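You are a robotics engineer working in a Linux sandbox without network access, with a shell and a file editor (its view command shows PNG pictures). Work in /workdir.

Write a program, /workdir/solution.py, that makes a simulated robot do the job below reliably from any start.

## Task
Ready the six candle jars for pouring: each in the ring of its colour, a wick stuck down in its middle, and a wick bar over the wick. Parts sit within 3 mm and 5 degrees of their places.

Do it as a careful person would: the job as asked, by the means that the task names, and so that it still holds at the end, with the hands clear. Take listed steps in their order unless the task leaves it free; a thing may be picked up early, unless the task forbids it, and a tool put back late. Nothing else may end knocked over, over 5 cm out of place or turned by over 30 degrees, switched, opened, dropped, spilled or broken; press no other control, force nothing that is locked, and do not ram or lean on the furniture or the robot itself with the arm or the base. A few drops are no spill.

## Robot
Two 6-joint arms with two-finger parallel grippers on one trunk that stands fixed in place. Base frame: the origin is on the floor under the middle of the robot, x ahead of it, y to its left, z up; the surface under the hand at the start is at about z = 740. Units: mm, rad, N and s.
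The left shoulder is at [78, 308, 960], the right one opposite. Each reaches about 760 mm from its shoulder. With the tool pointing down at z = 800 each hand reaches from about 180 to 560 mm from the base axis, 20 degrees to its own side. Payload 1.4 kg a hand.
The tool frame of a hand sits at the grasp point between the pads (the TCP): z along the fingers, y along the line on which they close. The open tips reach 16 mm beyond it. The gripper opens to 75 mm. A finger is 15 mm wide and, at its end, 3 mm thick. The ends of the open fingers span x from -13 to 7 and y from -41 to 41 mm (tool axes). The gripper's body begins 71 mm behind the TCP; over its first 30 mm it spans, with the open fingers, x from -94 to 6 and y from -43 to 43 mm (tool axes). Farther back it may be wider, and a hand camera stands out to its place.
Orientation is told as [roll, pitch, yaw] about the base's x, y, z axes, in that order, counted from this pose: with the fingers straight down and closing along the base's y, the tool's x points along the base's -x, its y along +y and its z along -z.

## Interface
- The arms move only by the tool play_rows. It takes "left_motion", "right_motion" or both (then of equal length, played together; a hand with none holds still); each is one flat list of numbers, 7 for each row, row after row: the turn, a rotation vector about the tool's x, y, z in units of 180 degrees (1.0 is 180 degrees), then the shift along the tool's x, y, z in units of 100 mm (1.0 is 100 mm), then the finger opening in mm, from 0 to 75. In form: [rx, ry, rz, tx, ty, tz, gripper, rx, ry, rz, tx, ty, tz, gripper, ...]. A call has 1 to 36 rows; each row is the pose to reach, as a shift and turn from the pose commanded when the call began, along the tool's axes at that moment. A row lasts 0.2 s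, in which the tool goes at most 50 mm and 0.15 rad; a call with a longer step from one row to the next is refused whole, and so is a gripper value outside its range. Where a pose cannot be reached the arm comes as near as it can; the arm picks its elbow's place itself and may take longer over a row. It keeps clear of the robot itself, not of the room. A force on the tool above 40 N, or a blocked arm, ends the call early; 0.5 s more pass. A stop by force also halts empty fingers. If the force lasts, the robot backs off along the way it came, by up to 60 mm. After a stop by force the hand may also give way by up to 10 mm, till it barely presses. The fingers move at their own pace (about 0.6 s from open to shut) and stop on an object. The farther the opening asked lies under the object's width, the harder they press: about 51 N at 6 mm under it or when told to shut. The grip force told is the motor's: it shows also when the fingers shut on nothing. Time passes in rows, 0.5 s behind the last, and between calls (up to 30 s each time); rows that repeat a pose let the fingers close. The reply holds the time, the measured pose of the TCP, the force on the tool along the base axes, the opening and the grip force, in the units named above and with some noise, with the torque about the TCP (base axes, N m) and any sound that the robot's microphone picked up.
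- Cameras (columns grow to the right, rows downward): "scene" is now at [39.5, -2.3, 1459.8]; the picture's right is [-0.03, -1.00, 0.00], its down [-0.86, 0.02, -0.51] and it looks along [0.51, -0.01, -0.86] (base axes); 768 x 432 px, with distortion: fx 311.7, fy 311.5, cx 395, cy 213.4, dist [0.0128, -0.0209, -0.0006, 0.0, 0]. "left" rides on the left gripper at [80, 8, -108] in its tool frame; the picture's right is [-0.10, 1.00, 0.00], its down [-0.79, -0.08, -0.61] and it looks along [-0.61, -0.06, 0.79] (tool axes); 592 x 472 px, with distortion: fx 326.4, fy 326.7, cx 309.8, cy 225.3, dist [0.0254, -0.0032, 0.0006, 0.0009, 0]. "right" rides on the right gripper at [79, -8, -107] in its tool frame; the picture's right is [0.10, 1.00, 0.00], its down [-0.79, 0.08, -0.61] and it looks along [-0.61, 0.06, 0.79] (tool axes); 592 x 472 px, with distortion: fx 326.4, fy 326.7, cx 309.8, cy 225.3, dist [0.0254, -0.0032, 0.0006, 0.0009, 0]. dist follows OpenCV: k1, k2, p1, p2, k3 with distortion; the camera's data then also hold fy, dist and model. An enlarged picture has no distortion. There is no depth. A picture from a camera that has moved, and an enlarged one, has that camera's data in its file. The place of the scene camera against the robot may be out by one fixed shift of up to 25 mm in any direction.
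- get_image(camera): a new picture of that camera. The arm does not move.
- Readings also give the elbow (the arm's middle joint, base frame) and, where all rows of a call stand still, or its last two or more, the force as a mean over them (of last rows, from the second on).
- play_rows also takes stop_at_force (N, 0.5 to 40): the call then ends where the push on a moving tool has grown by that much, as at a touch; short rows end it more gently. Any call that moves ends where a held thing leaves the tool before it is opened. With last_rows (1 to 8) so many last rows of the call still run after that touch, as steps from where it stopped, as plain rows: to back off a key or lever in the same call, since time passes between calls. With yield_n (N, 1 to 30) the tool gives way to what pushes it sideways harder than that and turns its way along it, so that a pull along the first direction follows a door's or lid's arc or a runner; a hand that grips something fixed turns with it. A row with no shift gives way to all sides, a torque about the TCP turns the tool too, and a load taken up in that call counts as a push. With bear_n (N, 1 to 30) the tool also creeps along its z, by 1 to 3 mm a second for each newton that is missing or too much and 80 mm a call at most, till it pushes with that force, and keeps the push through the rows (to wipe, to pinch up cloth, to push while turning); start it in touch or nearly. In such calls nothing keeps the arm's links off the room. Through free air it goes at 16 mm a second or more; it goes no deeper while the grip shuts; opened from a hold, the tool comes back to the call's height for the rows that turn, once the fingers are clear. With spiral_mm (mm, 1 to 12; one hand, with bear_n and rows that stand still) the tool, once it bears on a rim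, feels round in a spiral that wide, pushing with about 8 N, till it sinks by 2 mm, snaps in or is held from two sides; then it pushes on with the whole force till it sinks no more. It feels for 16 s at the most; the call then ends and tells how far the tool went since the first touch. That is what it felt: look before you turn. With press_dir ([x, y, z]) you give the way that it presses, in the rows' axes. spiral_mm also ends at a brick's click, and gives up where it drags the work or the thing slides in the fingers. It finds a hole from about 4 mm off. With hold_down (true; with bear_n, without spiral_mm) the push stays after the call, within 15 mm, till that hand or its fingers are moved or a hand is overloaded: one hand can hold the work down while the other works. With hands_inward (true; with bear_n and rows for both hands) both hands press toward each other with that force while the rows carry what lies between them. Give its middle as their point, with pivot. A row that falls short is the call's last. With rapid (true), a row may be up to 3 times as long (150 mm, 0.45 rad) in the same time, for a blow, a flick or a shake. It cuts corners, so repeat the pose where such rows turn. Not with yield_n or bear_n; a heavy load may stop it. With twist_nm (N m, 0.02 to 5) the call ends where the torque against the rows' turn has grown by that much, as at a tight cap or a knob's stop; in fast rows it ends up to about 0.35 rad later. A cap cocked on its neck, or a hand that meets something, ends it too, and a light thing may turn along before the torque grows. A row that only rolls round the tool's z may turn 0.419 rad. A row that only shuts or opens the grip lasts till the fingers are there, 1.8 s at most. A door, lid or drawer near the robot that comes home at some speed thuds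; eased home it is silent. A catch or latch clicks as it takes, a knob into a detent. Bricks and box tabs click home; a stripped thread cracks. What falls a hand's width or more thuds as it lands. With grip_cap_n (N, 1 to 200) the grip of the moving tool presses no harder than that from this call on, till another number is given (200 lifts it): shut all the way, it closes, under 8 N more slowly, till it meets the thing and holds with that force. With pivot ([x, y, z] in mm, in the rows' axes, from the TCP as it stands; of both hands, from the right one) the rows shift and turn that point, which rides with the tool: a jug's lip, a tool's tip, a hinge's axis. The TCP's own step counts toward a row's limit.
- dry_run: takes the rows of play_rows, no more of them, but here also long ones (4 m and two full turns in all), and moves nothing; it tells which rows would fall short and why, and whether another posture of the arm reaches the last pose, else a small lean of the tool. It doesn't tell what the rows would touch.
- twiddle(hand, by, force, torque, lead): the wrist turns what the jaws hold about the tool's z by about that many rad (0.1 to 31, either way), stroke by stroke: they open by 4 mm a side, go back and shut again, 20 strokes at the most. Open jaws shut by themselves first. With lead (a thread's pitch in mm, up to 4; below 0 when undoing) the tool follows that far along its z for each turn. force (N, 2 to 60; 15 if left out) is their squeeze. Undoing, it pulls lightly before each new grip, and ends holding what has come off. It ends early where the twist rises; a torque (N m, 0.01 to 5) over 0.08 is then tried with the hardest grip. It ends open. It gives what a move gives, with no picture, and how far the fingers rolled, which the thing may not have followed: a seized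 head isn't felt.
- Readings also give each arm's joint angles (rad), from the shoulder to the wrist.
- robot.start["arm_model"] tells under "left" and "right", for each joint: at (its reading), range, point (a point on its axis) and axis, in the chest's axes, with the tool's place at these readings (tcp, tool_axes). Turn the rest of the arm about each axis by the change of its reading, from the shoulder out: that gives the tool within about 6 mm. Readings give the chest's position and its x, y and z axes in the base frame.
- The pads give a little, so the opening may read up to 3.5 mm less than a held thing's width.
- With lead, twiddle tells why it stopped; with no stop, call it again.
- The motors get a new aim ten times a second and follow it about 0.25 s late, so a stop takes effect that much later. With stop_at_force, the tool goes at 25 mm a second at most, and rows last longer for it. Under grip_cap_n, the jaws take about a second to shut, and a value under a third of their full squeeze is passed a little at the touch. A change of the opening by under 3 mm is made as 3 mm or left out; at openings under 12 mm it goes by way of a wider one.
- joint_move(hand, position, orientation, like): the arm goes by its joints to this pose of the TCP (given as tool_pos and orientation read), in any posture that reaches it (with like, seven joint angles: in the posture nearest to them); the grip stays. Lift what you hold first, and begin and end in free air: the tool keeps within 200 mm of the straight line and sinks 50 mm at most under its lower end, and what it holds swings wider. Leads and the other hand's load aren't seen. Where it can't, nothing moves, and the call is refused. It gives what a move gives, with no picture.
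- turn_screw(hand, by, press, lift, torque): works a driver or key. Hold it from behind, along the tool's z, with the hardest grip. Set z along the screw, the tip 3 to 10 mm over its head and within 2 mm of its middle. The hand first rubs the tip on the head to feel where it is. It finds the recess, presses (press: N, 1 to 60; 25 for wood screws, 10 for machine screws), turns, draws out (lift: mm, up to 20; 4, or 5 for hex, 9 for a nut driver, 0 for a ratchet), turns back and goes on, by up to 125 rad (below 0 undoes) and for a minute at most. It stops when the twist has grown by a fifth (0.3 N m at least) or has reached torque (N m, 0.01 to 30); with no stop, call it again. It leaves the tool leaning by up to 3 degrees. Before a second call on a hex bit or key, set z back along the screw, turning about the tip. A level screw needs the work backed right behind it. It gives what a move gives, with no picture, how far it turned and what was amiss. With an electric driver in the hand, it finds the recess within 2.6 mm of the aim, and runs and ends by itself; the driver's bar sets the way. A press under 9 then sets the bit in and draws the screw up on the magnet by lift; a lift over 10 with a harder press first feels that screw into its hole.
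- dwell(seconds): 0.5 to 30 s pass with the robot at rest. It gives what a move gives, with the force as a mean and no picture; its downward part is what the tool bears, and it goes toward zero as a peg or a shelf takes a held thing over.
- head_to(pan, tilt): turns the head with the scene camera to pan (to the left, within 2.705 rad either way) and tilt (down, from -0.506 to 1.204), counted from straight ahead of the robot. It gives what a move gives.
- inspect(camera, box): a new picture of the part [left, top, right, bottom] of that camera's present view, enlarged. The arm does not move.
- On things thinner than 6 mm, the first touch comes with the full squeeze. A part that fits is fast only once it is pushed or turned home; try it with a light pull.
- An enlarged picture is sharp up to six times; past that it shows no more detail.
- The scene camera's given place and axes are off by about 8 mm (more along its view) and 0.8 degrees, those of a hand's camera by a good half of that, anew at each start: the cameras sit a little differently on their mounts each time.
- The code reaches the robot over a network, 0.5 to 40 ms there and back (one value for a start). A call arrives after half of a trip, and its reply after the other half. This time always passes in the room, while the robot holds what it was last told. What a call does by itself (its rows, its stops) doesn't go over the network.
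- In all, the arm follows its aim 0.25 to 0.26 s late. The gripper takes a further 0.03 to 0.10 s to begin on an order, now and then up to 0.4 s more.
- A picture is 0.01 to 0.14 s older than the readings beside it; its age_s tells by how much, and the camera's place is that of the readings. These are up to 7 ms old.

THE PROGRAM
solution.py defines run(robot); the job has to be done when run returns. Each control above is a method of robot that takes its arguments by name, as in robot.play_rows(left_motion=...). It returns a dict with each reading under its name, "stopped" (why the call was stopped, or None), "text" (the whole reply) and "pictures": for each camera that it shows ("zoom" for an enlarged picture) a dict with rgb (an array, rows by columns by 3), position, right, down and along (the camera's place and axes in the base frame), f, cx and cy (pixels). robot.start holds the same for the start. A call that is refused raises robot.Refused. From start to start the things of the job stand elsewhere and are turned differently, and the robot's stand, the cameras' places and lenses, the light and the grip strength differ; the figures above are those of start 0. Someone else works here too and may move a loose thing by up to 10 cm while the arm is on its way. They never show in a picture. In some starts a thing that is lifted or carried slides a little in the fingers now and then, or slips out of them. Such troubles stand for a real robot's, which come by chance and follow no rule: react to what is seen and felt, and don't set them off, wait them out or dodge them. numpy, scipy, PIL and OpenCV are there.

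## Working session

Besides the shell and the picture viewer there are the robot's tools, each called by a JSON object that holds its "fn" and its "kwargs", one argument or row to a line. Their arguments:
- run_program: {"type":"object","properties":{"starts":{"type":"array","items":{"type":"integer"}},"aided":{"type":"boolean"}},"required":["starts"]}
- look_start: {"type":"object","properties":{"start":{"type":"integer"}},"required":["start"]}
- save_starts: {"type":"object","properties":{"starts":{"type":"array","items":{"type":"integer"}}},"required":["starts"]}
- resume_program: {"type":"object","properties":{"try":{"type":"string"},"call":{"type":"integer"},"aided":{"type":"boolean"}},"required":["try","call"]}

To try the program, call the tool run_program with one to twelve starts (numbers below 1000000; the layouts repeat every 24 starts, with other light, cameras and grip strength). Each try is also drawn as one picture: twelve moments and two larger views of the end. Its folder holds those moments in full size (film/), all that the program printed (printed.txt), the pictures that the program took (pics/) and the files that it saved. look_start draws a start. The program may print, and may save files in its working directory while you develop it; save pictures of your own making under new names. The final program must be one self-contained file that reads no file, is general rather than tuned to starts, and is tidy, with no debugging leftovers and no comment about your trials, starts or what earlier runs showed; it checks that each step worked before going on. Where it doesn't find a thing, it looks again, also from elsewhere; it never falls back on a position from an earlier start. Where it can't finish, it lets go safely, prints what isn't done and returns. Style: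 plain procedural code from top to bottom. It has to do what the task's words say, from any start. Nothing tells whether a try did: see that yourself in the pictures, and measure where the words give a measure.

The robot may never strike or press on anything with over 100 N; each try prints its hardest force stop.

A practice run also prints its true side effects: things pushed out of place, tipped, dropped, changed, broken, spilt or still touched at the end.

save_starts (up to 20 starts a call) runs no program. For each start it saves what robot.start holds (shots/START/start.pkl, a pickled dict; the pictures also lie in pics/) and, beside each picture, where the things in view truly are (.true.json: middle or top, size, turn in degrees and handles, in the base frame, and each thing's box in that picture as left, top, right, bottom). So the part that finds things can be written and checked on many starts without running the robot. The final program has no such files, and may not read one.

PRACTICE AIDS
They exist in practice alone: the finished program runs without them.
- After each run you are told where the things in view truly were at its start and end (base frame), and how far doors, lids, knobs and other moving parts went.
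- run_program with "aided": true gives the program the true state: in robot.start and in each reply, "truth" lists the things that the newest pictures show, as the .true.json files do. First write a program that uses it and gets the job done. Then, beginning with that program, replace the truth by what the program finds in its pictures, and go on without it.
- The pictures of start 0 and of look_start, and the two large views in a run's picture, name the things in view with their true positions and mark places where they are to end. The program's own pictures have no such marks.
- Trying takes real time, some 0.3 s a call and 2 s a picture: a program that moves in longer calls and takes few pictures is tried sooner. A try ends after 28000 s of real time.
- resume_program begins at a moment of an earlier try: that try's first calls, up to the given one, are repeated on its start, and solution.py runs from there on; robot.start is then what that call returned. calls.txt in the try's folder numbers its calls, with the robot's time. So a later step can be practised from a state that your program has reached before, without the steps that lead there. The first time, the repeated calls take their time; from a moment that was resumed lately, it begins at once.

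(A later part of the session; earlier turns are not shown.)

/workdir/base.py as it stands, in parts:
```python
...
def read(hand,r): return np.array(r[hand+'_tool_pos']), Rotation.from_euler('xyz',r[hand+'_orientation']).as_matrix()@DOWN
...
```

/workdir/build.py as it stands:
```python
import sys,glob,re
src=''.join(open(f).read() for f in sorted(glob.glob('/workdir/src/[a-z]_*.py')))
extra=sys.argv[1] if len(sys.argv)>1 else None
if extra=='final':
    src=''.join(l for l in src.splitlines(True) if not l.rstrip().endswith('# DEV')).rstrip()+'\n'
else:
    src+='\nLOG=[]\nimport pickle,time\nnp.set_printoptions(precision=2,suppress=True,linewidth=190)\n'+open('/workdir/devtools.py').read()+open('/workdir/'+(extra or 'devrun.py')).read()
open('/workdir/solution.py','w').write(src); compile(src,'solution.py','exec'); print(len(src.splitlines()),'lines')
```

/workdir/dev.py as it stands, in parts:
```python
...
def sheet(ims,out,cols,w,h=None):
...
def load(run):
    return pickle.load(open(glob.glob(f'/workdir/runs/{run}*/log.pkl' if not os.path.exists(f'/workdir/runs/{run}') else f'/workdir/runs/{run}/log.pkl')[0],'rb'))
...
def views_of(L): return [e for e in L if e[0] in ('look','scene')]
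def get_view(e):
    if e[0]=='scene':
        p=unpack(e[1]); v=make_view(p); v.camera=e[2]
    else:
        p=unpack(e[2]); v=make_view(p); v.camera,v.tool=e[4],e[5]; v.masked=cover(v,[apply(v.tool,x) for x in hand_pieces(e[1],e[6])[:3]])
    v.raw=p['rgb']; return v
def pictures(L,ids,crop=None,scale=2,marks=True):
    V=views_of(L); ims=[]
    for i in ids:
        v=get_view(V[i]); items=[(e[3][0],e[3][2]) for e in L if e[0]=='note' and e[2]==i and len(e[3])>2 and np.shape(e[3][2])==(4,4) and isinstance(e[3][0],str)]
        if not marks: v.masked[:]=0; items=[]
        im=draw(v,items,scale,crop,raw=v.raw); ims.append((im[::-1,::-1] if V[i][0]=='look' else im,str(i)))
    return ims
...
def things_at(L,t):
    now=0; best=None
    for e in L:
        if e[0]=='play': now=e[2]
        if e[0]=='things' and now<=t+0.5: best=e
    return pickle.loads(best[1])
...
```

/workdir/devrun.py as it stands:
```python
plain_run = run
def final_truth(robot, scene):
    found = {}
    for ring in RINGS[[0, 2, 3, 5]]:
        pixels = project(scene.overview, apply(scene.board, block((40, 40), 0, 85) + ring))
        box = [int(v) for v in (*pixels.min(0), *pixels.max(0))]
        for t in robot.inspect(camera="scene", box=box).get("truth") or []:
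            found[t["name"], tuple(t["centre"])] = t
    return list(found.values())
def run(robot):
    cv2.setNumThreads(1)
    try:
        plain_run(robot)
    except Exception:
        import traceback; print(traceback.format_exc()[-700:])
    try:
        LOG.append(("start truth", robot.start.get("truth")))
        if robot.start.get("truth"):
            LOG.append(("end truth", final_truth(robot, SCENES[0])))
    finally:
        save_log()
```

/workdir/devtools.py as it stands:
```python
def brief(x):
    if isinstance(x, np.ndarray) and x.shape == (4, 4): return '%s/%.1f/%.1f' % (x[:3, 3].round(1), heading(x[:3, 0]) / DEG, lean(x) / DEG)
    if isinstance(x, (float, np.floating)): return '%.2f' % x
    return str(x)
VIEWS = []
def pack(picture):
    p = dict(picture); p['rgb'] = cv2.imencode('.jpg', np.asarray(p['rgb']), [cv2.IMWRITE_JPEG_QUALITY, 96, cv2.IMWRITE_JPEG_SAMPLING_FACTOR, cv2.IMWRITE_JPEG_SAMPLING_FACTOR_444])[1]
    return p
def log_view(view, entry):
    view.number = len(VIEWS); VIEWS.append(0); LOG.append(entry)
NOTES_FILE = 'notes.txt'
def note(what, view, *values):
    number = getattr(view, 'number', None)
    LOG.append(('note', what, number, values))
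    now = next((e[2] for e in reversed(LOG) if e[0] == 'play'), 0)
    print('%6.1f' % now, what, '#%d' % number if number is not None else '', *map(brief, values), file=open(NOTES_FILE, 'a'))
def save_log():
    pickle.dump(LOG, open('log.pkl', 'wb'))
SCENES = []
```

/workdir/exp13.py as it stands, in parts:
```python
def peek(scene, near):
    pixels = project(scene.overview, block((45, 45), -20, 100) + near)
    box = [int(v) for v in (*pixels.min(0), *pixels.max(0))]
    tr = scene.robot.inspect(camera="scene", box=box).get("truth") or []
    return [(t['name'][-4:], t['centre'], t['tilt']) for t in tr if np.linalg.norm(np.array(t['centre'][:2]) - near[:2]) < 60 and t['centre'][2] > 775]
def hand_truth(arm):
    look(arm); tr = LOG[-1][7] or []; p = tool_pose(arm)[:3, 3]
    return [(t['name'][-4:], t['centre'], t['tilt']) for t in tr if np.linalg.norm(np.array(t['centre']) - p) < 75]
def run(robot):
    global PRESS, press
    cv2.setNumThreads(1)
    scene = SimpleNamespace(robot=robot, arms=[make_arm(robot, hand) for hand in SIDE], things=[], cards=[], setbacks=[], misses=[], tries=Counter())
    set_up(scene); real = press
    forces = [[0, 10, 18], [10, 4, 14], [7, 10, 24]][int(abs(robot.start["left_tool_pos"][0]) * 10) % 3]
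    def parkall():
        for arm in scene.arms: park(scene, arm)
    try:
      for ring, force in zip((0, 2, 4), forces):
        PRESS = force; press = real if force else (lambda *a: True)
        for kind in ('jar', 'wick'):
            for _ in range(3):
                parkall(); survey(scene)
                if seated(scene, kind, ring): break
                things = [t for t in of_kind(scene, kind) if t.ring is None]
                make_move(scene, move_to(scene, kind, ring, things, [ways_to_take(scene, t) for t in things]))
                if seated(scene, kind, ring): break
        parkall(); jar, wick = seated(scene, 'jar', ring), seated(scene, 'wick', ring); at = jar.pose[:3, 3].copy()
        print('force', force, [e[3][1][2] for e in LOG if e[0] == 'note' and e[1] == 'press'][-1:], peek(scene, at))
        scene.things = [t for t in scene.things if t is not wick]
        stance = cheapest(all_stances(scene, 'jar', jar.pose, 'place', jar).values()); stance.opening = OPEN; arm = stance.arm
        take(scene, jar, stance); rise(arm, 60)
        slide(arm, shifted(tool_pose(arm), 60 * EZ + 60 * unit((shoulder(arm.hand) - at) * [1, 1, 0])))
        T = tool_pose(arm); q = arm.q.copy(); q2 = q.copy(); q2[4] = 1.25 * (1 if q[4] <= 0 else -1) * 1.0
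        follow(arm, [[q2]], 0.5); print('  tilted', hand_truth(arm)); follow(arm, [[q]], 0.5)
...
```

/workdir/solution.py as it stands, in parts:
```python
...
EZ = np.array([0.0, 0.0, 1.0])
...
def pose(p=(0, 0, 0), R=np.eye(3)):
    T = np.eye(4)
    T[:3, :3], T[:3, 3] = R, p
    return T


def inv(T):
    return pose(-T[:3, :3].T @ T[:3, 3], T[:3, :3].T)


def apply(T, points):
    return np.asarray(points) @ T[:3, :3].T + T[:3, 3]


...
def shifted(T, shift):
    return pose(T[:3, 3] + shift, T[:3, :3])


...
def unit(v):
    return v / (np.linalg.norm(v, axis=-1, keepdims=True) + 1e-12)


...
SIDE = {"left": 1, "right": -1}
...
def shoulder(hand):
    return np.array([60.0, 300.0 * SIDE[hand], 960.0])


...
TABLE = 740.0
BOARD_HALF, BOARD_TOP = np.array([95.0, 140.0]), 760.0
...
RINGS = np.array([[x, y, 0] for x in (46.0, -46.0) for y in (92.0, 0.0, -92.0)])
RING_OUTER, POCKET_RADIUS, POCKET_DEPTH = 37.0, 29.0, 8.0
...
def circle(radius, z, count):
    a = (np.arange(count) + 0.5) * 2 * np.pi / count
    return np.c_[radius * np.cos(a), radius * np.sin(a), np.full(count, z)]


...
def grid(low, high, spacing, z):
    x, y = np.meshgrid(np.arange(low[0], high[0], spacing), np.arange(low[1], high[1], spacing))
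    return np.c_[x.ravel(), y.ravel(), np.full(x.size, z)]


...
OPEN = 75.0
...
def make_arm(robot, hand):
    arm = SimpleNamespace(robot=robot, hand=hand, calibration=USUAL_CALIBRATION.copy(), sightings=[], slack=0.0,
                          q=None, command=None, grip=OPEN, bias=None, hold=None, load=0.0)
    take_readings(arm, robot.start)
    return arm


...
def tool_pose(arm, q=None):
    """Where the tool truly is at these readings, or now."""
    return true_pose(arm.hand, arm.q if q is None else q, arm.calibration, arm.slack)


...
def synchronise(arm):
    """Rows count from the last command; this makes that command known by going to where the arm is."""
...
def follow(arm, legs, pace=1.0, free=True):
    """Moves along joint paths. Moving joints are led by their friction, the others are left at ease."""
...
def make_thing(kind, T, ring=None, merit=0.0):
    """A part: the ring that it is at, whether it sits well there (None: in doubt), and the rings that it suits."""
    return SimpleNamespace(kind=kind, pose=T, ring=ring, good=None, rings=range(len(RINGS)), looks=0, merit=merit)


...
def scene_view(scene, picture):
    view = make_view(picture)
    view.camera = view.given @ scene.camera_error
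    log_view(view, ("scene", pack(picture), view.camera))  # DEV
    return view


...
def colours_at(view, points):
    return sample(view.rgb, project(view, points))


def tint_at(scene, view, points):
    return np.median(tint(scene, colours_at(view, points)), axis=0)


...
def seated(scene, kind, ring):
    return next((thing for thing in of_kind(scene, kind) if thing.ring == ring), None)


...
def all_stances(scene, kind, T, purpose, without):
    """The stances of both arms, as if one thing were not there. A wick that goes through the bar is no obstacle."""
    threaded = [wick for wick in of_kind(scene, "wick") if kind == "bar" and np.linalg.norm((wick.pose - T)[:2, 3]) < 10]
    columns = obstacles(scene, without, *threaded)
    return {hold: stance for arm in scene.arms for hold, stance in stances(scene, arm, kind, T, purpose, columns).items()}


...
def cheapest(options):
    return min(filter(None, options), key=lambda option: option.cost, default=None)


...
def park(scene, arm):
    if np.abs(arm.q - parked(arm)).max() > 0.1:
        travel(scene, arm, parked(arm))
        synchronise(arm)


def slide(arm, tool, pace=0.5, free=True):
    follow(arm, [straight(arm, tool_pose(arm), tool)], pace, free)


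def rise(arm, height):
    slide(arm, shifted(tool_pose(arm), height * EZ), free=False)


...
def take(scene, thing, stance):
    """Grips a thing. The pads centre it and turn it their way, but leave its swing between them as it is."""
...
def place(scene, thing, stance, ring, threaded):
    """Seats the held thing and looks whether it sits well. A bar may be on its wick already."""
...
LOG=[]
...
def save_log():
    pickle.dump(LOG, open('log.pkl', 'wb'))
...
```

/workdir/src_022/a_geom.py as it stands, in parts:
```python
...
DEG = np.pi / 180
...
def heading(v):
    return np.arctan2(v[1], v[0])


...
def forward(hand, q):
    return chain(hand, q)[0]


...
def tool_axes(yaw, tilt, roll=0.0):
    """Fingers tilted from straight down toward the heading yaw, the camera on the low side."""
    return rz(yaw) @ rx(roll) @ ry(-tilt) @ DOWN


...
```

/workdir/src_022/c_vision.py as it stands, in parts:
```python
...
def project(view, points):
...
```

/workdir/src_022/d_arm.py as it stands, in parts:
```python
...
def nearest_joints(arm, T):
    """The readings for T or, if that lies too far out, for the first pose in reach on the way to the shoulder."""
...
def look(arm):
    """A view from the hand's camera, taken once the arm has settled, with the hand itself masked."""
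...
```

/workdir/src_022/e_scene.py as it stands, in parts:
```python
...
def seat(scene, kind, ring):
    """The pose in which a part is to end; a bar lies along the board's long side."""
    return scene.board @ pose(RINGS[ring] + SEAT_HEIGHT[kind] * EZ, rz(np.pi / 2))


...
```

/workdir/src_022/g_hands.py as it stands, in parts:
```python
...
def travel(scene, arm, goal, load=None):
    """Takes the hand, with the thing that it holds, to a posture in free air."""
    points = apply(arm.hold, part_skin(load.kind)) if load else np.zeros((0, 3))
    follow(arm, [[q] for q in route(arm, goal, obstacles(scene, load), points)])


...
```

{"fn": "run_program", "kwargs": {
  "starts": [0,1,3,11],
  "aided": true
}}

```text
start 0: the program ran to its end; ended at 449 s after 352 calls; force stops 0; side effects: none; picture: runs/026_start0/film.png
truly, at the start (base frame, mm): candle jar middle [517.0, 211.0, 770.0], turned -45.0 degrees; tabbed wick middle [377.0, -306.0, 789.0], turned -108.0 degrees; wick bar middle [559.0, -293.0, 747.0], turned 13.0 degrees; candle jar middle [303.0, -108.0, 770.0], turned 122.0 degrees; tabbed wick middle [359.0, -363.0, 789.0], turned -108.0 degrees; wick bar middle [562.0, -372.0, 747.0], turned 5.0 degrees; candle jar middle [685.0, 166.0, 770.0], turned -120.0 degrees; tabbed wick middle [340.0, -420.0, 789.0], turned -108.0 degrees; wick bar middle [663.0, -318.0, 747.0], turned -85.0 degrees; candle jar middle [578.0, 342.0, 770.0], turned -28.0 degrees; tabbed wick middle [434.0, -324.0, 789.0], turned -108.0 degrees; wick bar middle [560.0, -430.0, 747.0], turned 10.0 degrees; candle jar middle [350.0, 404.0, 770.0], turned -88.0 degrees; tabbed wick middle [416.0, -381.0, 789.0], turned -108.0 degrees; wick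 bar middle [656.0, -503.0, 747.0], turned -13.0 degrees; candle jar middle [402.0, 80.0, 770.0], turned 150.0 degrees
truly, at the end (base frame, mm): candle jar middle [517.0, 211.0, 770.0], turned -45.0 degrees; tabbed wick middle [377.0, -306.0, 789.0], turned -108.0 degrees; wick bar middle [559.0, -293.0, 747.0], turned 13.0 degrees; candle jar middle [566.0, -202.0, 782.0], turned 96.0 degrees; tabbed wick middle [358.0, -363.0, 789.0], turned -108.0 degrees; wick bar middle [562.0, -372.0, 747.0], turned 5.0 degrees; candle jar middle [685.0, 166.0, 770.0], turned -120.0 degrees; tabbed wick middle [564.0, -189.0, 802.0], turned -62.0 degrees; wick bar middle [663.0, -318.0, 747.0], turned -85.0 degrees; candle jar middle [566.0, -19.0, 782.0], turned -64.0 degrees; tabbed wick middle [434.0, -325.0, 789.0], turned -108.0 degrees; wick bar middle [560.0, -430.0, 747.0], turned 10.0 degrees; candle jar middle [350.0, 404.0, 770.0], turned -88.0 degrees; tabbed wick middle [472.0, -97.0, 803.0], turned -43.0 degrees; wick bar middle [656.0, -503.0, 747.0], turned -13.0 degrees; candle jar middle [474.0, -110.0, 783.0], turned 126.0 degrees
force 10 [np.float64(8.2)] [(' jar', [567.0, -18.0, 782.0], 0)]
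  tilted [(' jar', [537.0, -225.0, 996.0], 59)]
  back [(' jar', [566.0, -19.0, 782.0], 0)]
force 4 [np.float64(3.1)] [(' jar', [567.0, -202.0, 782.0], 0), ('wick', [566.0, -202.0, 802.0], 0)]
  tilted [(' jar', [490.0, -383.0, 1004.0], 64), ('wick', [498.0, -356.0, 994.0], 74)]
  back [(' jar', [566.0, -202.0, 782.0], 0), ('wick', [564.0, -189.0, 802.0], 0)]
force 14 [np.float64(15.0)] [('wick', [477.0, -110.0, 803.0], 2), (' jar', [474.0, -110.0, 783.0], 2)]
  tilted [('wick', [471.0, -262.0, 1003.0], 81), (' jar', [475.0, -289.0, 1016.0], 71)]
  back [('wick', [472.0, -97.0, 803.0], 2), (' jar', [474.0, -110.0, 783.0], 2)]

start 1: the program ran to its end; ended at 463 s after 369 calls; force stops 0; side effects: none; picture: runs/026_start1/film.png
truly, at the start (base frame, mm): candle jar middle [377.0, 417.0, 770.0], turned 139.0 degrees; tabbed wick middle [415.0, -225.0, 789.0], turned -104.0 degrees; wick bar middle [698.0, -96.0, 747.0], turned 92.0 degrees; candle jar middle [529.0, 289.0, 770.0], turned -10.0 degrees; tabbed wick middle [400.0, -284.0, 789.0], turned -104.0 degrees; wick bar middle [657.0, -237.0, 747.0], turned 137.0 degrees; candle jar middle [614.0, 201.0, 770.0], turned -56.0 degrees; tabbed wick middle [386.0, -342.0, 789.0], turned -104.0 degrees; wick bar middle [589.0, -311.0, 747.0], turned -9.0 degrees; candle jar middle [500.0, 462.0, 770.0], turned 94.0 degrees; tabbed wick middle [473.0, -240.0, 789.0], turned -104.0 degrees; wick bar middle [707.0, -319.0, 747.0], turned -27.0 degrees; candle jar middle [623.0, 329.0, 770.0], turned 147.0 degrees; tabbed wick middle [458.0, -298.0, 789.0], turned -104.0 degrees; wick bar middle [571.0, -372.0, 747.0], turned 30.0 degrees; candle jar middle [312.0, 291.0, 770.0],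 turned -55.0 degrees
truly, at the end (base frame, mm): candle jar middle [377.0, 417.0, 770.0], turned 139.0 degrees; tabbed wick middle [566.0, 96.0, 802.0], turned -91.0 degrees; wick bar middle [698.0, -96.0, 747.0], turned 92.0 degrees; candle jar middle [566.0, -102.0, 782.0], turned -48.0 degrees; tabbed wick middle [481.0, -22.0, 802.0], turned -61.0 degrees; wick bar middle [657.0, -237.0, 747.0], turned 137.0 degrees; candle jar middle [565.0, 82.0, 782.0], turned -69.0 degrees; tabbed wick middle [386.0, -341.0, 789.0], turned -104.0 degrees; wick bar middle [589.0, -311.0, 747.0], turned -9.0 degrees; candle jar middle [500.0, 462.0, 770.0], turned 94.0 degrees; tabbed wick middle [565.0, -116.0, 802.0], turned -64.0 degrees; wick bar middle [707.0, -319.0, 747.0], turned -27.0 degrees; candle jar middle [623.0, 329.0, 770.0], turned 147.0 degrees; tabbed wick middle [459.0, -298.0, 789.0], turned -104.0 degrees; wick bar middle [571.0, -372.0, 747.0], turned 30.0 degrees; candle jar middle [475.0, -10.0, 782.0], turned -61.0 degrees
force 10 [np.float64(11.0)] [('wick', [567.0, 81.0, 802.0], 0), (' jar', [567.0, 82.0, 782.0], 0)]
  tilted [('wick', [416.0, -7.0, 1004.0], 74), (' jar', [395.0, -26.0, 1014.0], 65)]
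  back [('wick', [566.0, 96.0, 802.0], 0), (' jar', [565.0, 82.0, 782.0], 0)]
force 4 [np.float64(6.1)] [(' jar', [566.0, -102.0, 782.0], 0), ('wick', [565.0, -102.0, 802.0], 0)]
  tilted [(' jar', [400.0, 13.0, 1014.0], 66), ('wick', [419.0, -8.0, 1003.0], 76)]
  back [(' jar', [566.0, -102.0, 782.0], 0), ('wick', [565.0, -116.0, 802.0], 0)]
force 14 [np.float64(12.4)] [('wick', [475.0, -10.0, 802.0], 0), (' jar', [474.0, -11.0, 782.0], 0)]
  tilted [('wick', [328.0, 54.0, 1010.0], 81), (' jar', [307.0, 71.0, 1023.0], 70)]
  back [('wick', [481.0, -22.0, 802.0], 0), (' jar', [475.0, -10.0, 782.0], 0)]

start 3: the program ran to its end; ended at 468 s after 378 calls; force stops 0; side effects: none; picture: runs/026_start3/film.png
truly, at the start (base frame, mm): candle jar middle [319.0, 328.0, 770.0], turned -21.0 degrees; tabbed wick middle [345.0, -209.0, 789.0], turned -109.0 degrees; wick bar middle [600.0, -210.0, 747.0], turned -5.0 degrees; candle jar middle [355.0, 40.0, 770.0], turned -156.0 degrees; tabbed wick middle [326.0, -266.0, 789.0], turned -109.0 degrees; wick bar middle [568.0, -252.0, 747.0], turned -1.0 degrees; candle jar middle [493.0, 372.0, 770.0], turned -174.0 degrees; tabbed wick middle [306.0, -323.0, 789.0], turned -109.0 degrees; wick bar middle [521.0, -307.0, 747.0], turned 15.0 degrees; candle jar middle [505.0, 233.0, 770.0], turned -49.0 degrees; tabbed wick middle [402.0, -229.0, 789.0], turned -109.0 degrees; wick bar middle [504.0, -383.0, 747.0], turned -24.0 degrees; candle jar middle [728.0, 324.0, 770.0], turned -63.0 degrees; tabbed wick middle [383.0, -286.0, 789.0], turned -109.0 degrees; wick bar middle [674.0, -332.0, 747.0], turned -17.0 degrees; candle jar middle [635.0, 302.0, 770.0], turned 92.0 degrees
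truly, at the end (base frame, mm): candle jar middle [319.0, 328.0, 770.0], turned -21.0 degrees; tabbed wick middle [561.0, 69.0, 802.0], turned -75.0 degrees; wick bar middle [600.0, -210.0, 747.0], turned -5.0 degrees; candle jar middle [565.0, -102.0, 782.0], turned 177.0 degrees; tabbed wick middle [464.0, 0.0, 803.0], turned -84.0 degrees; wick bar middle [568.0, -252.0, 747.0], turned -1.0 degrees; candle jar middle [493.0, 372.0, 770.0], turned -174.0 degrees; tabbed wick middle [306.0, -323.0, 789.0], turned -109.0 degrees; wick bar middle [521.0, -307.0, 747.0], turned 15.0 degrees; candle jar middle [567.0, 82.0, 782.0], turned -64.0 degrees; tabbed wick middle [557.0, -91.0, 802.0], turned -109.0 degrees; wick bar middle [504.0, -383.0, 747.0], turned -24.0 degrees; candle jar middle [728.0, 324.0, 770.0], turned -63.0 degrees; tabbed wick middle [382.0, -285.0, 789.0], turned -109.0 degrees; wick bar middle [674.0, -332.0, 747.0], turned -17.0 degrees; candle jar middle [474.0, -11.0, 783.0], turned 56.0 degrees
force 10 [np.float64(9.5)] [('wick', [566.0, 82.0, 802.0], 0), (' jar', [565.0, 82.0, 782.0], 0)]
  tilted [('wick', [531.0, 246.0, 997.0], 75), (' jar', [530.0, 275.0, 1007.0], 65)]
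  back [('wick', [561.0, 69.0, 802.0], 0), (' jar', [567.0, 82.0, 782.0], 0)]
force 4 [np.float64(3.6)] [(' jar', [567.0, -101.0, 782.0], 0), ('wick', [566.0, -102.0, 802.0], 0)]
  tilted [(' jar', [524.0, -298.0, 1009.0], 64), ('wick', [524.0, -270.0, 999.0], 74)]
  back [(' jar', [565.0, -102.0, 782.0], 0), ('wick', [557.0, -91.0, 802.0], 0)]
force 14 [np.float64(12.9)] [('wick', [475.0, -12.0, 803.0], 2), (' jar', [474.0, -10.0, 783.0], 2)]
  tilted [('wick', [487.0, -168.0, 1003.0], 77), (' jar', [497.0, -194.0, 1014.0], 67)]
  back [('wick', [464.0, 0.0, 803.0], 2), (' jar', [474.0, -11.0, 783.0], 2)]

start 11: the program ran to its end; ended at 193 s after 160 calls; force stops 0; side effects: none; picture: runs/026_start11/film.png
truly, at the start (base frame, mm): candle jar middle [539.0, 214.0, 770.0], turned 8.0 degrees; tabbed wick middle [307.0, -359.0, 789.0], turned -62.0 degrees; wick bar middle [605.0, -281.0, 747.0], turned 17.0 degrees; candle jar middle [269.0, -62.0, 770.0], turned 53.0 degrees; tabbed wick middle [335.0, -412.0, 789.0], turned -62.0 degrees; wick bar middle [573.0, -361.0, 747.0], turned 36.0 degrees; candle jar middle [423.0, 101.0, 770.0], turned 62.0 degrees; tabbed wick middle [363.0, -466.0, 789.0], turned -62.0 degrees; wick bar middle [674.0, -386.0, 747.0], turned -129.0 degrees; candle jar middle [560.0, 113.0, 770.0], turned -16.0 degrees; tabbed wick middle [360.0, -331.0, 789.0], turned -62.0 degrees; wick bar middle [584.0, -446.0, 747.0], turned 11.0 degrees; candle jar middle [477.0, 406.0, 770.0], turned 146.0 degrees; tabbed wick middle [388.0, -385.0, 789.0], turned -62.0 degrees; wick bar middle [634.0, -489.0, 747.0], turned 4.0 degrees; candle jar middle [290.0, 178.0, 770.0], turned 40.0 degrees
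truly, at the end (base frame, mm): candle jar middle [539.0, 214.0, 770.0], turned 8.0 degrees; tabbed wick middle [307.0, -359.0, 789.0], turned -62.0 degrees; wick bar middle [605.0, -281.0, 747.0], turned 17.0 degrees; candle jar middle [269.0, -62.0, 770.0], turned 53.0 degrees; tabbed wick middle [335.0, -412.0, 789.0], turned -62.0 degrees; wick bar middle [573.0, -361.0, 747.0], turned 36.0 degrees; candle jar middle [423.0, 101.0, 770.0], turned 62.0 degrees; tabbed wick middle [363.0, -466.0, 789.0], turned -62.0 degrees; wick bar middle [674.0, -386.0, 747.0], turned -129.0 degrees; candle jar middle [560.0, 113.0, 770.0], turned -16.0 degrees; tabbed wick middle [360.0, -331.0, 789.0], turned -62.0 degrees; wick bar middle [584.0, -446.0, 747.0], turned 11.0 degrees; candle jar middle [477.0, 406.0, 770.0], turned 146.0 degrees; tabbed wick middle [388.0, -385.0, 789.0], turned -62.0 degrees; wick bar middle [634.0, -489.0, 747.0], turned 4.0 degrees; candle jar middle [290.0, 178.0, 770.0], turned 40.0 degrees
Setback: the jar is not where it was.
Setback: the jar is not where it was.
Setback: the jar is not where it was.
Setback: the wick is not where it was.
Setback: the wick is not where it was.
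Setback: the wick is not where it was.
Traceback (most recent call last):
  File "solution.py", line 1908, in run
    parkall(); jar, wick = seated(scene, 'jar', ring), seated(scene, 'wick', ring); at = jar.pose[:3, 3].copy()
                                                                                         ^^^^^^^^
AttributeError: 'NoneType' object has no attribute 'pose'
```

```bash
cd /workdir && cat > state.py <<'E'
"""python3 state.py RUN TIME exp.py -> solution.py that resumes with the scene as it was known at that time"""
from dev import *
import base64,subprocess
run,t,exp=sys.argv[1],float(sys.argv[2]),sys.argv[3]
L=load(run); th,board,cards,poster,cals=things_at(L,t); V=views_of(L)
S=[e for e in V if e[0]=='scene']; v=get_view(S[-1]); err=inv(v.given)@v.camera
ov=get_view(S[0]); ov.camera=ov.given@err; close=get_view(S[1]); close.camera=close.given@err
sc=SimpleNamespace(board=board); sc.grey=np.median(colours_at(ov,apply(board,grid((-280,-400),(200,400),10.0,TABLE-BOARD_TOP))),axis=0)
band=circle((RING_OUTER+POCKET_RADIUS)/2,0,24); tints=np.array([tint_at(sc,close,apply(board,band+r)) for r in RINGS])
blob=base64.b64encode(pickle.dumps(([vars(x) for x in th],board,cards,poster,cals,err,sc.grey,tints))).decode()
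open('_resume.py','w').write('''
def resumed(robot):
    import base64; cv2.setNumThreads(1)
    th,board,cards,poster,cals,err,grey,tints=pickle.loads(base64.b64decode(%r))
    scene=make_scene(robot) if 'make_scene' in globals() else SimpleNamespace(robot=robot, arms=[make_arm(robot, hand) for hand in SIDE], setbacks=[], misses=[], tries=Counter())
    vars(scene).update(things=[SimpleNamespace(**{**vars(make_thing(x['kind'],x['pose'])),**x}) for x in th],board=board,cards=cards,poster=poster,camera_error=err,grey=grey,ring_tints=tints)
    for a,c in zip(scene.arms,cals): a.calibration=c; a.grip=a.width if a.width>5 else 0.0; synchronise(a)
    scene.overview=scene_view(scene,robot.get_image(camera="scene")["pictures"]["scene"])
    return scene
'''%blob+open(exp).read())
subprocess.run(['python3','build.py','_resume.py'])
E
python3 - <<'E'
s=open('/workdir/exp13.py').read(); head=s[:s.index('def run(robot)')]
open('/workdir/exp14.py','w').write(head+'''
def run(robot):
    scene=resumed(robot); ring=4
    scene.things=[t for t in scene.things if not(t.kind=='wick' and t.ring is None and abs(t.pose[1,3]+236)<10)]
    def parkall():
        for arm in scene.arms: park(scene, arm)
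    try:
        parkall(); jar=seated(scene,'jar',ring); at=jar.pose[:3,3].copy(); print(peek(scene,at))
        stance = cheapest(all_stances(scene, 'jar', jar.pose, 'place', jar).values()); stance.opening = OPEN; arm = stance.arm
        take(scene, jar, stance); rise(arm, 60)
        slide(arm, shifted(tool_pose(arm), 60 * EZ + 60 * unit((shoulder(arm.hand) - at) * [1, 1, 0])))
        q = arm.q.copy(); q2 = q.copy(); q2[4] = 1.25 * (1 if q[4] <= 0 else -1) * 1.0
        follow(arm, [[q2]], 0.5); print('  tilted', hand_truth(arm)); follow(arm, [[q]], 0.5)
        place(scene, jar, stance, ring, False); parkall(); print('  back', peek(scene, at))
    except Exception:
        import traceback; print(traceback.format_exc()[-500:])
    save_log()
''')
E
python3 state.py 022_start8 560 exp14.py
```

```text
1915 lines
```

{"fn": "resume_program", "kwargs": {
  "try": "022_start8",
  "call": 478,
  "aided": true
}}

```text
start 8: the program ran to its end; ended at 641 s after 37 calls; force stops 0; side effects: none; picture: runs/027_start8/film.png
truly, at the start (base frame, mm): candle jar middle [350.0, 164.0, 770.0], turned 35.0 degrees; tabbed wick middle [366.0, -114.0, 789.0], turned -91.0 degrees; wick bar middle [626.0, -79.0, 747.0], turned 3.0 degrees; candle jar middle [731.0, 427.0, 770.0], turned 100.0 degrees; tabbed wick middle [364.0, -174.0, 789.0], turned -91.0 degrees; wick bar middle [539.0, -140.0, 747.0], turned -170.0 degrees; candle jar middle [448.0, 484.0, 770.0], turned -110.0 degrees; tabbed wick middle [363.0, -234.0, 789.0], turned -91.0 degrees; wick bar middle [515.0, -251.0, 747.0], turned -22.0 degrees; candle jar middle [675.0, 289.0, 770.0], turned 66.0 degrees; tabbed wick middle [426.0, -115.0, 789.0], turned -91.0 degrees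; wick bar middle [652.0, -249.0, 747.0], turned -9.0 degrees; candle jar middle [315.0, 335.0, 770.0], turned -158.0 degrees; tabbed wick middle [424.0, -175.0, 789.0], turned -91.0 degrees; wick bar middle [548.0, -318.0, 747.0], turned 157.0 degrees; candle jar middle [615.0, 397.0, 770.0], turned 128.0 degrees
truly, at the end (base frame, mm): candle jar middle [567.0, 90.0, 782.0], turned 37.0 degrees; tabbed wick middle [570.0, 178.0, 803.0], turned -53.0 degrees; wick bar middle [626.0, -79.0, 747.0], turned 3.0 degrees; candle jar middle [474.0, 90.0, 783.0], turned 78.0 degrees; tabbed wick middle [568.0, 89.0, 802.0], turned -44.0 degrees; wick bar middle [539.0, -140.0, 747.0], turned -170.0 degrees; candle jar middle [566.0, 182.0, 783.0], turned -147.0 degrees; tabbed wick middle [566.0, -1.0, 802.0], turned -73.0 degrees; wick bar middle [515.0, -251.0, 747.0], turned -22.0 degrees; candle jar middle [475.0, -3.0, 782.0], turned 17.0 degrees; tabbed wick middle [475.0, 181.0, 802.0], turned -59.0 degrees; wick bar middle [652.0, -249.0, 747.0], turned -9.0 degrees; candle jar middle [475.0, 182.0, 782.0], turned 180.0 degrees; tabbed wick middle [423.0, -176.0, 789.0], turned -91.0 degrees; wick bar middle [548.0, -318.0, 747.0], turned 157.0 degrees; candle jar middle [566.0, -2.0, 782.0], turned 74.0 degrees
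[(' jar', [475.0, 90.0, 782.0], 0), ('wick', [475.0, 92.0, 802.0], 0)]
  tilted [(' jar', [322.0, -22.0, 1011.0], 69)]
  back [(' jar', [474.0, 90.0, 783.0], 2)]
```

```bash
cd /workdir && ls runs/027_start8/pics | tail -30 | tr '\n' ' '; python3 - <<'E'
from dev import *
fs=sorted(glob.glob('runs/027_start8/pics/*.png'))
L=load('027_start8'); V=views_of(L); print(len(V),[v[0] for v in V])
ims=[cv2.imread(f) for f in fs if 'zoom' in f][-2:]+[p[0] for p in pictures(L,range(1,len(V)),marks=False)]
sheet(ims,'v/a.png',4,400)
E
```

```text
529_scene.json 529_scene.png 532_zoom.json 532_zoom.png 535_left.json 535_left.png 544_left.json 544_left.png 549_left.json 549_left.png 552_left.json 552_left.png 561_left.json 561_left.png 564_zoom.json 564_zoom.png 6 ['scene', 'look', 'look', 'look', 'look', 'look']
```

View /workdir/v/a.png

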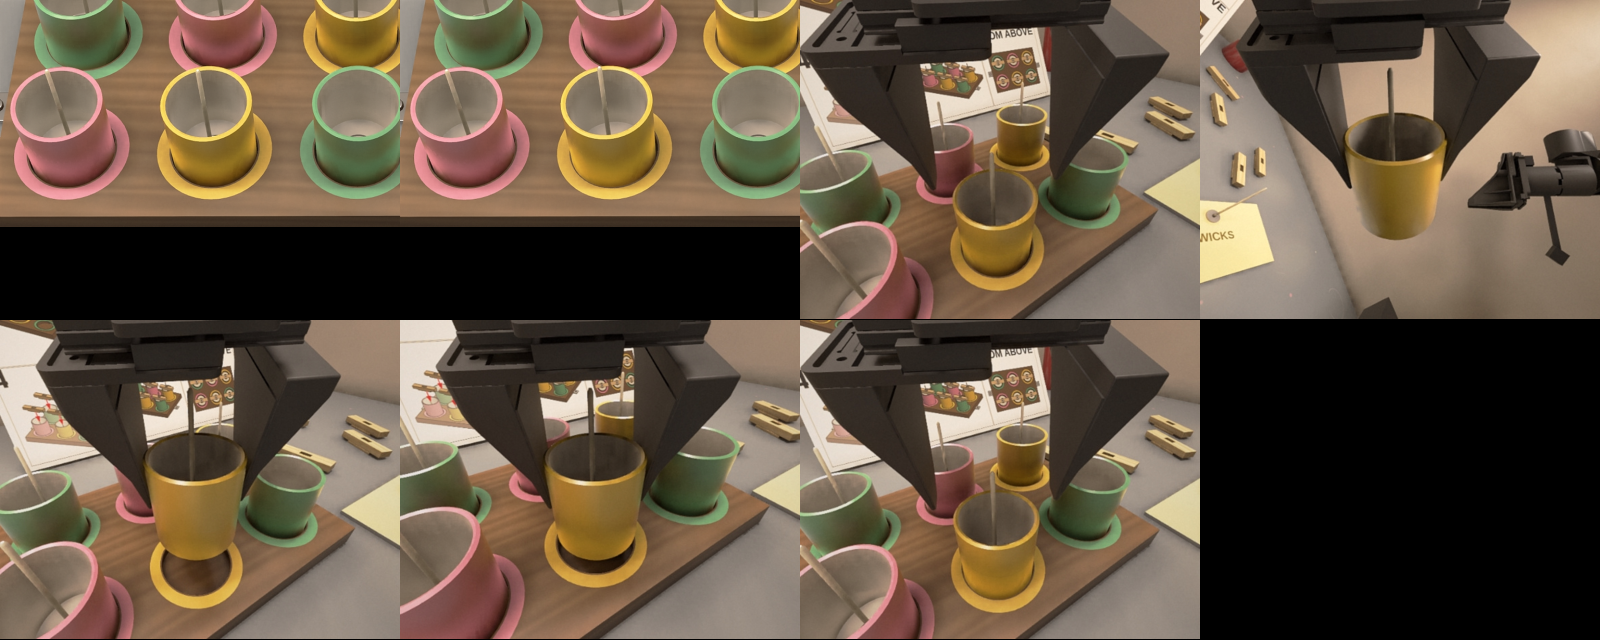

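```bash
cd /workdir && python3 - <<'E'
s=open('/workdir/exp13.py').read(); head=s[:s.index('def run(robot)')]
open('/workdir/exp15.py','w').write(head+'''
def close_up(arm,point,size,name):
    view=look(arm); c=project(view,np.array([point]))[0]; h=size*view.focal[0]/np.linalg.norm(point-view.camera[:3,3])
    box=[int(v) for v in (c[0]-h*1.25,c[1]-h,c[0]+h*1.25,c[1]+h)]
    try: cv2.imwrite(name+'.png',np.asarray(arm.robot.inspect(camera=arm.hand,box=box)['pictures']['zoom']['rgb'])[::-1,::-1,::-1])
    except arm.robot.Refused as r: print(name,box,r)
def run(robot):
    scene=resumed(robot)
    def parkall():
        for arm in scene.arms: park(scene, arm)
    try:
        parkall(); arm=scene.arms[1]; arm.grip=75
        for ring in (5,4):
            at=seat(scene,'wick',ring)[:3,3]; yaw=heading(at-shoulder(arm.hand))
            for k,(tilt,back) in enumerate(((-12,0),(-25,0))):
                R=tool_axes(yaw,tilt*DEG); cam=R@[79,-8,-107]
                T=pose(at+[0,0,235]-cam+(ring==4)*18*unit(shoulder(arm.hand)-at)*[1,1,0],R); T[2,3]=max(T[2,3],885)
                q=nearest_joints(arm,T); print(q)
                travel(scene,arm,q); close_up(arm,at,30,'floor%d_%d'%(ring,k))
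        parkall()
        v=scene.overview; b=apply(scene.board,[[200,0,110]])
        for k,box in enumerate(([300,10,430,90],[370,10,500,90],[300,65,430,145],[370,65,500,145])):
            c=project(v,np.array([[*scene.poster[0][:2],760]]))[0]; dx=int(c[0]-400)
            cv2.imwrite('poster%d.png'%k,np.asarray(robot.inspect(camera='scene',box=[box[0]+dx,box[1],box[2]+dx,box[3]])['pictures']['zoom']['rgb'])[:,:,::-1])
    except Exception:
        import traceback; print(traceback.format_exc()[-500:])
    save_log()
''')
E
python3 state.py 022_start8 560 exp15.py
```

```text
1925 lines
```

{"fn": "resume_program", "kwargs": {
  "try": "022_start8",
  "call": 478,
  "aided": true
}}

```text
start 8: the program ran to its end; ended at 621 s after 27 calls; force stops 0; side effects: none; picture: runs/028_start8/film.png
truly, at the start (base frame, mm): candle jar middle [350.0, 164.0, 770.0], turned 35.0 degrees; tabbed wick middle [366.0, -114.0, 789.0], turned -91.0 degrees; wick bar middle [626.0, -79.0, 747.0], turned 3.0 degrees; candle jar middle [731.0, 427.0, 770.0], turned 100.0 degrees; tabbed wick middle [364.0, -174.0, 789.0], turned -91.0 degrees; wick bar middle [539.0, -140.0, 747.0], turned -170.0 degrees; candle jar middle [448.0, 484.0, 770.0], turned -110.0 degrees; tabbed wick middle [363.0, -234.0, 789.0], turned -91.0 degrees; wick bar middle [515.0, -251.0, 747.0], turned -22.0 degrees; candle jar middle [675.0, 289.0, 770.0], turned 66.0 degrees; tabbed wick middle [426.0, -115.0, 789.0], turned -91.0 degrees; wick bar middle [652.0, -249.0, 747.0], turned -9.0 degrees; candle jar middle [315.0, 335.0, 770.0], turned -158.0 degrees; tabbed wick middle [424.0, -175.0, 789.0], turned -91.0 degrees; wick bar middle [548.0, -318.0, 747.0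], turned 157.0 degrees; candle jar middle [615.0, 397.0, 770.0], turned 128.0 degrees
truly, at the end (base frame, mm): candle jar middle [567.0, 90.0, 782.0], turned 37.0 degrees; tabbed wick middle [570.0, 178.0, 803.0], turned -53.0 degrees; wick bar middle [626.0, -79.0, 747.0], turned 3.0 degrees; candle jar middle [475.0, 90.0, 782.0], turned 79.0 degrees; tabbed wick middle [568.0, 89.0, 802.0], turned -44.0 degrees; wick bar middle [539.0, -140.0, 747.0], turned -170.0 degrees; candle jar middle [566.0, 182.0, 783.0], turned -147.0 degrees; tabbed wick middle [566.0, -1.0, 802.0], turned -73.0 degrees; wick bar middle [515.0, -251.0, 747.0], turned -22.0 degrees; candle jar middle [475.0, -3.0, 782.0], turned 17.0 degrees; tabbed wick middle [475.0, 181.0, 802.0], turned -59.0 degrees; wick bar middle [652.0, -249.0, 747.0], turned -9.0 degrees; candle jar middle [475.0, 182.0, 782.0], turned 180.0 degrees; tabbed wick middle [423.0, -176.0, 789.0], turned -91.0 degrees; wick bar middle [548.0, -318.0, 747.0], turned 157.0 degrees; candle jar middle [566.0, -2.0, 782.0], turned 74.0 degrees
[ 0.64  1.13 -1.12  0.15  0.04 -0.05]
[ 0.65  1.15 -1.07  0.3   0.05 -0.04]
[ 0.78  1.09 -1.08  0.13  0.04 -0.05]
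[ 0.78  1.14 -1.08  0.31  0.05 -0.05]
```

```bash
cd /workdir && python3 - <<'E'
from dev import *
fs=sorted(glob.glob('runs/028_start8/floor*.png'))+sorted(glob.glob('runs/028_start8/poster*.png')); print(fs)
sheet([cv2.imread(f) for f in fs],'v/a.png',4,480)
E
```

```text
['runs/028_start8/floor4_0.png', 'runs/028_start8/floor4_1.png', 'runs/028_start8/floor5_0.png', 'runs/028_start8/floor5_1.png', 'runs/028_start8/poster0.png', 'runs/028_start8/poster1.png', 'runs/028_start8/poster2.png', 'runs/028_start8/poster3.png']
```

View /workdir/v/a.png

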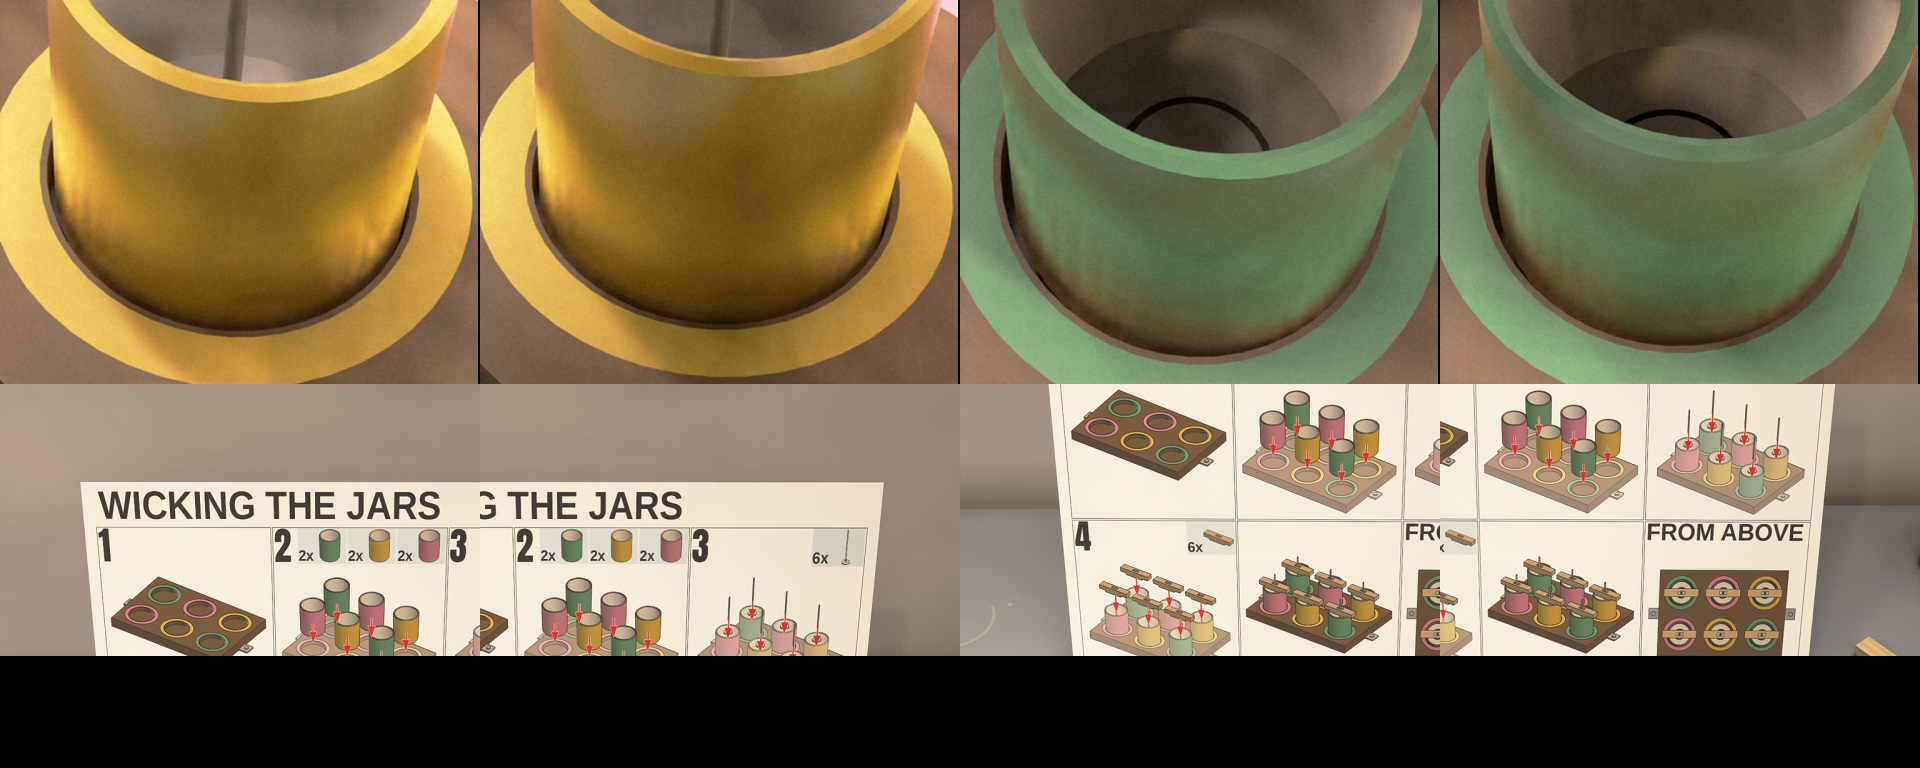

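```bash
cd /workdir && sed -n 458,478p runs/022_start8/calls.txt; python3 - <<'E'
from dev import *
L=load('022_start8')
P=[e for e in L if e[0]=='play' and 571<e[2]<591.5]
for e in P: print(e[2],(e[3]-e[4])*1000)
pickle.dump([(e[2],e[3]) for e in P],open('v/cmds.pkl','wb'))
# how far the hand rises at a glide after a first sink, in all runs
for run in sorted(x.split('/')[1] for x in glob.glob('runs/022_*/log.pkl')):
    L=load(run); kind=None; out=[]
    for i,e in enumerate(L):
        if e[0]=='note' and e[1]=='MOVE': kind=e[3][0]
        if e[0]=='note' and e[1]=='sunk' and kind=='wick':
            nxt=next(x for x in L[i+1:] if x[0]=='note')
            if nxt[1]=='aimed':
                a=L[i-1]; b=L[i+1]
                if a[0]=='play' and b[0]=='play': out.append('%.1f'%(forward(b[1],b[4])-forward(a[1],a[4]))[2,3])
    print(run,out)
E
```

```text
458 569.8 s dwell
459 569.8 s get_image
460 571.5 s play_rows
461 572.6 s dwell
462 572.6 s get_image
463 573.7 s play_rows
464 574.4 s play_rows
465 575.2 s play_rows
466 576.5 s play_rows
467 578.1 s play_rows
468 579.0 s play_rows
469 579.8 s play_rows
470 580.5 s play_rows
471 581.2 s play_rows
472 582.0 s play_rows
473 582.7 s play_rows
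474 583.9 s play_rows
475 586.6 s play_rows
476 588.0 s play_rows
477 589.2 s play_rows
478 590.9 s play_rows
571.5 [ 0.97 16.39  6.56 -8.26  3.79  8.53]
573.7 [ 0.07  1.36 -2.35 -9.57  6.75  2.43]
574.4 [-1.31  0.28 -1.24 -6.64 -2.5   0.38]
575.2 [-0.82  0.1  -0.94 -1.82  9.41  2.42]
576.5 [ 0.24 19.58 -6.14  6.23  0.01  1.41]
578.1 [ -1.15 -23.8    3.81   3.81  -4.33   2.37]
579.0 [ -1.02  -1.08  -2.1  -10.7    0.21   2.36]
579.8 [ -1.56   0.28  -0.67 -12.42   2.06   2.4 ]
580.5 [ -1.1    0.12  -0.94 -13.28   2.2    2.36]
581.2 [ -1.55   0.36  -0.55 -14.92   2.06   2.39]
582.0 [ -1.44   0.2   -0.8  -15.63   2.1    2.39]
582.7 [ -1.67   0.41  -0.82 -16.51   2.03   2.41]
583.9 [-2.48 16.55 -0.31 -3.45  1.79  2.47]
586.6 [-3.69 62.38 49.7  95.96 -4.17  5.51]
588.0 [ 0.93 15.86  5.71 10.65  2.35  2.8 ]
589.2 [-0.51 13.08  4.31  0.51  2.52  2.76]
590.9 [ -2.31 -17.98 -16.62  12.94   1.66   8.07]
022_start10 ['0.8', '1.5']
022_start12 ['1.5', '2.4', '2.3', '3.1', '-0.0', '-1.0', '1.9', '3.5']
022_start16 []
022_start19 ['0.1', '0.8', '2.1', '1.8', '3.0']
022_start2 ['1.0', '2.3', '1.8', '1.2', '5.7']
022_start20 ['3.2', '0.5']
022_start4 ['1.4', '-0.5', '1.5', '0.8', '1.1']
022_start5 ['2.4', '4.7', '3.5', '2.6']
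022_start6 ['0.5']
022_start7 []
022_start8 ['0.7', '0.8', '2.2', '1.8', '4.4', '2.1', '2.6', '1.6', '1.8', '0.3', '1.5', '1.5']
022_start9 ['2.1', '2.0', '3.8']
```

```bash
cd /workdir && sed -i 's/a.grip=a.width if a.width>5 else 0.0; synchronise(a)/a.grip=a.width if a.width>5 else 0.0; a.bias=USUAL_BIAS.copy(); a.command=cmds[a.hand]/; s/th,board,cards,poster,cals,err,grey,tints=pickle/cmds,th,board,cards,poster,cals,err,grey,tints=pickle/; s/pickle.dumps((\[vars/pickle.dumps(({e[1]:e[3] for e in L if e[0]=="play" and e[2]<=t+.01},[vars/' state.py && python3 - <<'E'
import pickle
c=dict(pickle.load(open('/workdir/v/cmds.pkl','rb')))
s=open('/workdir/exp13.py').read(); head=s[:s.index('def run(robot)')]
open('/workdir/exp16h.py','w').write(head+'''
PUSH=np.array(%r); EASE=np.array(%r)
def state(arm):
    tr=[e for e in LOG if e[0]=='play'][-1][8].get('truth') or []
    return [(t['name'][-4:],t['centre'],t['tilt'],t['yaw']) for t in tr if np.linalg.norm(np.array(t['centre'][:2])-[475,90])<30]
def pull(scene,arm,w):
    T=tool_pose(arm); rise(arm,14); print(w,'rose %%.1f'%%(tool_pose(arm)-T)[2,3],peek(scene,seat(scene,'jar',4)[:3,3]))
'''%(c[586.6].tolist(),c[588.0].tolist()))
open('/workdir/exp16.py','w').write(open('/workdir/exp16h.py').read()+'''
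def run(robot):
    scene=resumed(robot); arm=scene.arms[1]
    pull(scene,arm,'before press')
''')
E
python3 state.py 022_start8 583.9 exp16.py
```

```text
1909 lines
```

{"fn": "resume_program", "kwargs": {
  "try": "022_start8",
  "call": 474,
  "aided": true
}}

```text
start 8: the program ran to its end; ended at 585 s after 3 calls; force stops 0; side effects: cd wick5 is still touched; picture: runs/029_start8/film.png
truly, at the start (base frame, mm): candle jar middle [350.0, 164.0, 770.0], turned 35.0 degrees; tabbed wick middle [366.0, -114.0, 789.0], turned -91.0 degrees; wick bar middle [626.0, -79.0, 747.0], turned 3.0 degrees; candle jar middle [731.0, 427.0, 770.0], turned 100.0 degrees; tabbed wick middle [364.0, -174.0, 789.0], turned -91.0 degrees; wick bar middle [539.0, -140.0, 747.0], turned -170.0 degrees; candle jar middle [448.0, 484.0, 770.0], turned -110.0 degrees; tabbed wick middle [363.0, -234.0, 789.0], turned -91.0 degrees; wick bar middle [515.0, -251.0, 747.0], turned -22.0 degrees; candle jar middle [675.0, 289.0, 770.0], turned 66.0 degrees; tabbed wick middle [426.0, -115.0, 789.0], turned -91.0 degrees; wick bar middle [652.0, -249.0, 747.0], turned -9.0 degrees; candle jar middle [315.0, 335.0, 770.0], turned -158.0 degrees; tabbed wick middle [424.0, -175.0, 789.0], turned -91.0 degrees; wick bar middle [548.0, -318.0, 747.0], turned 157.0 degrees; candle jar middle [615.0, 397.0, 770.0], turned 128.0 degrees
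truly, at the end (base frame, mm): candle jar middle [567.0, 90.0, 782.0], turned 37.0 degrees; tabbed wick middle [570.0, 178.0, 803.0], turned -53.0 degrees; wick bar middle [626.0, -79.0, 747.0], turned 3.0 degrees; candle jar middle [475.0, 90.0, 782.0], turned 79.0 degrees; tabbed wick middle [568.0, 89.0, 802.0], turned -44.0 degrees; wick bar middle [539.0, -140.0, 747.0], turned -170.0 degrees; candle jar middle [566.0, 182.0, 783.0], turned -147.0 degrees; tabbed wick middle [566.0, -1.0, 802.0], turned -73.0 degrees; wick bar middle [515.0, -251.0, 747.0], turned -22.0 degrees; candle jar middle [475.0, -3.0, 782.0], turned 17.0 degrees; tabbed wick middle [475.0, 181.0, 802.0], turned -59.0 degrees; wick bar middle [652.0, -249.0, 747.0], turned -9.0 degrees; candle jar middle [475.0, 182.0, 782.0], turned 180.0 degrees; tabbed wick middle [423.0, -176.0, 789.0], turned -91.0 degrees; candle jar middle [566.0, -2.0, 782.0], turned 74.0 degrees; tabbed wick middle [475.0, 92.0, 811.0], turned -58.0 degrees
before press rose 10.5 [(' jar', [475.0, 90.0, 782.0], 0), ('wick', [475.0, 92.0, 811.0], 0)]
```

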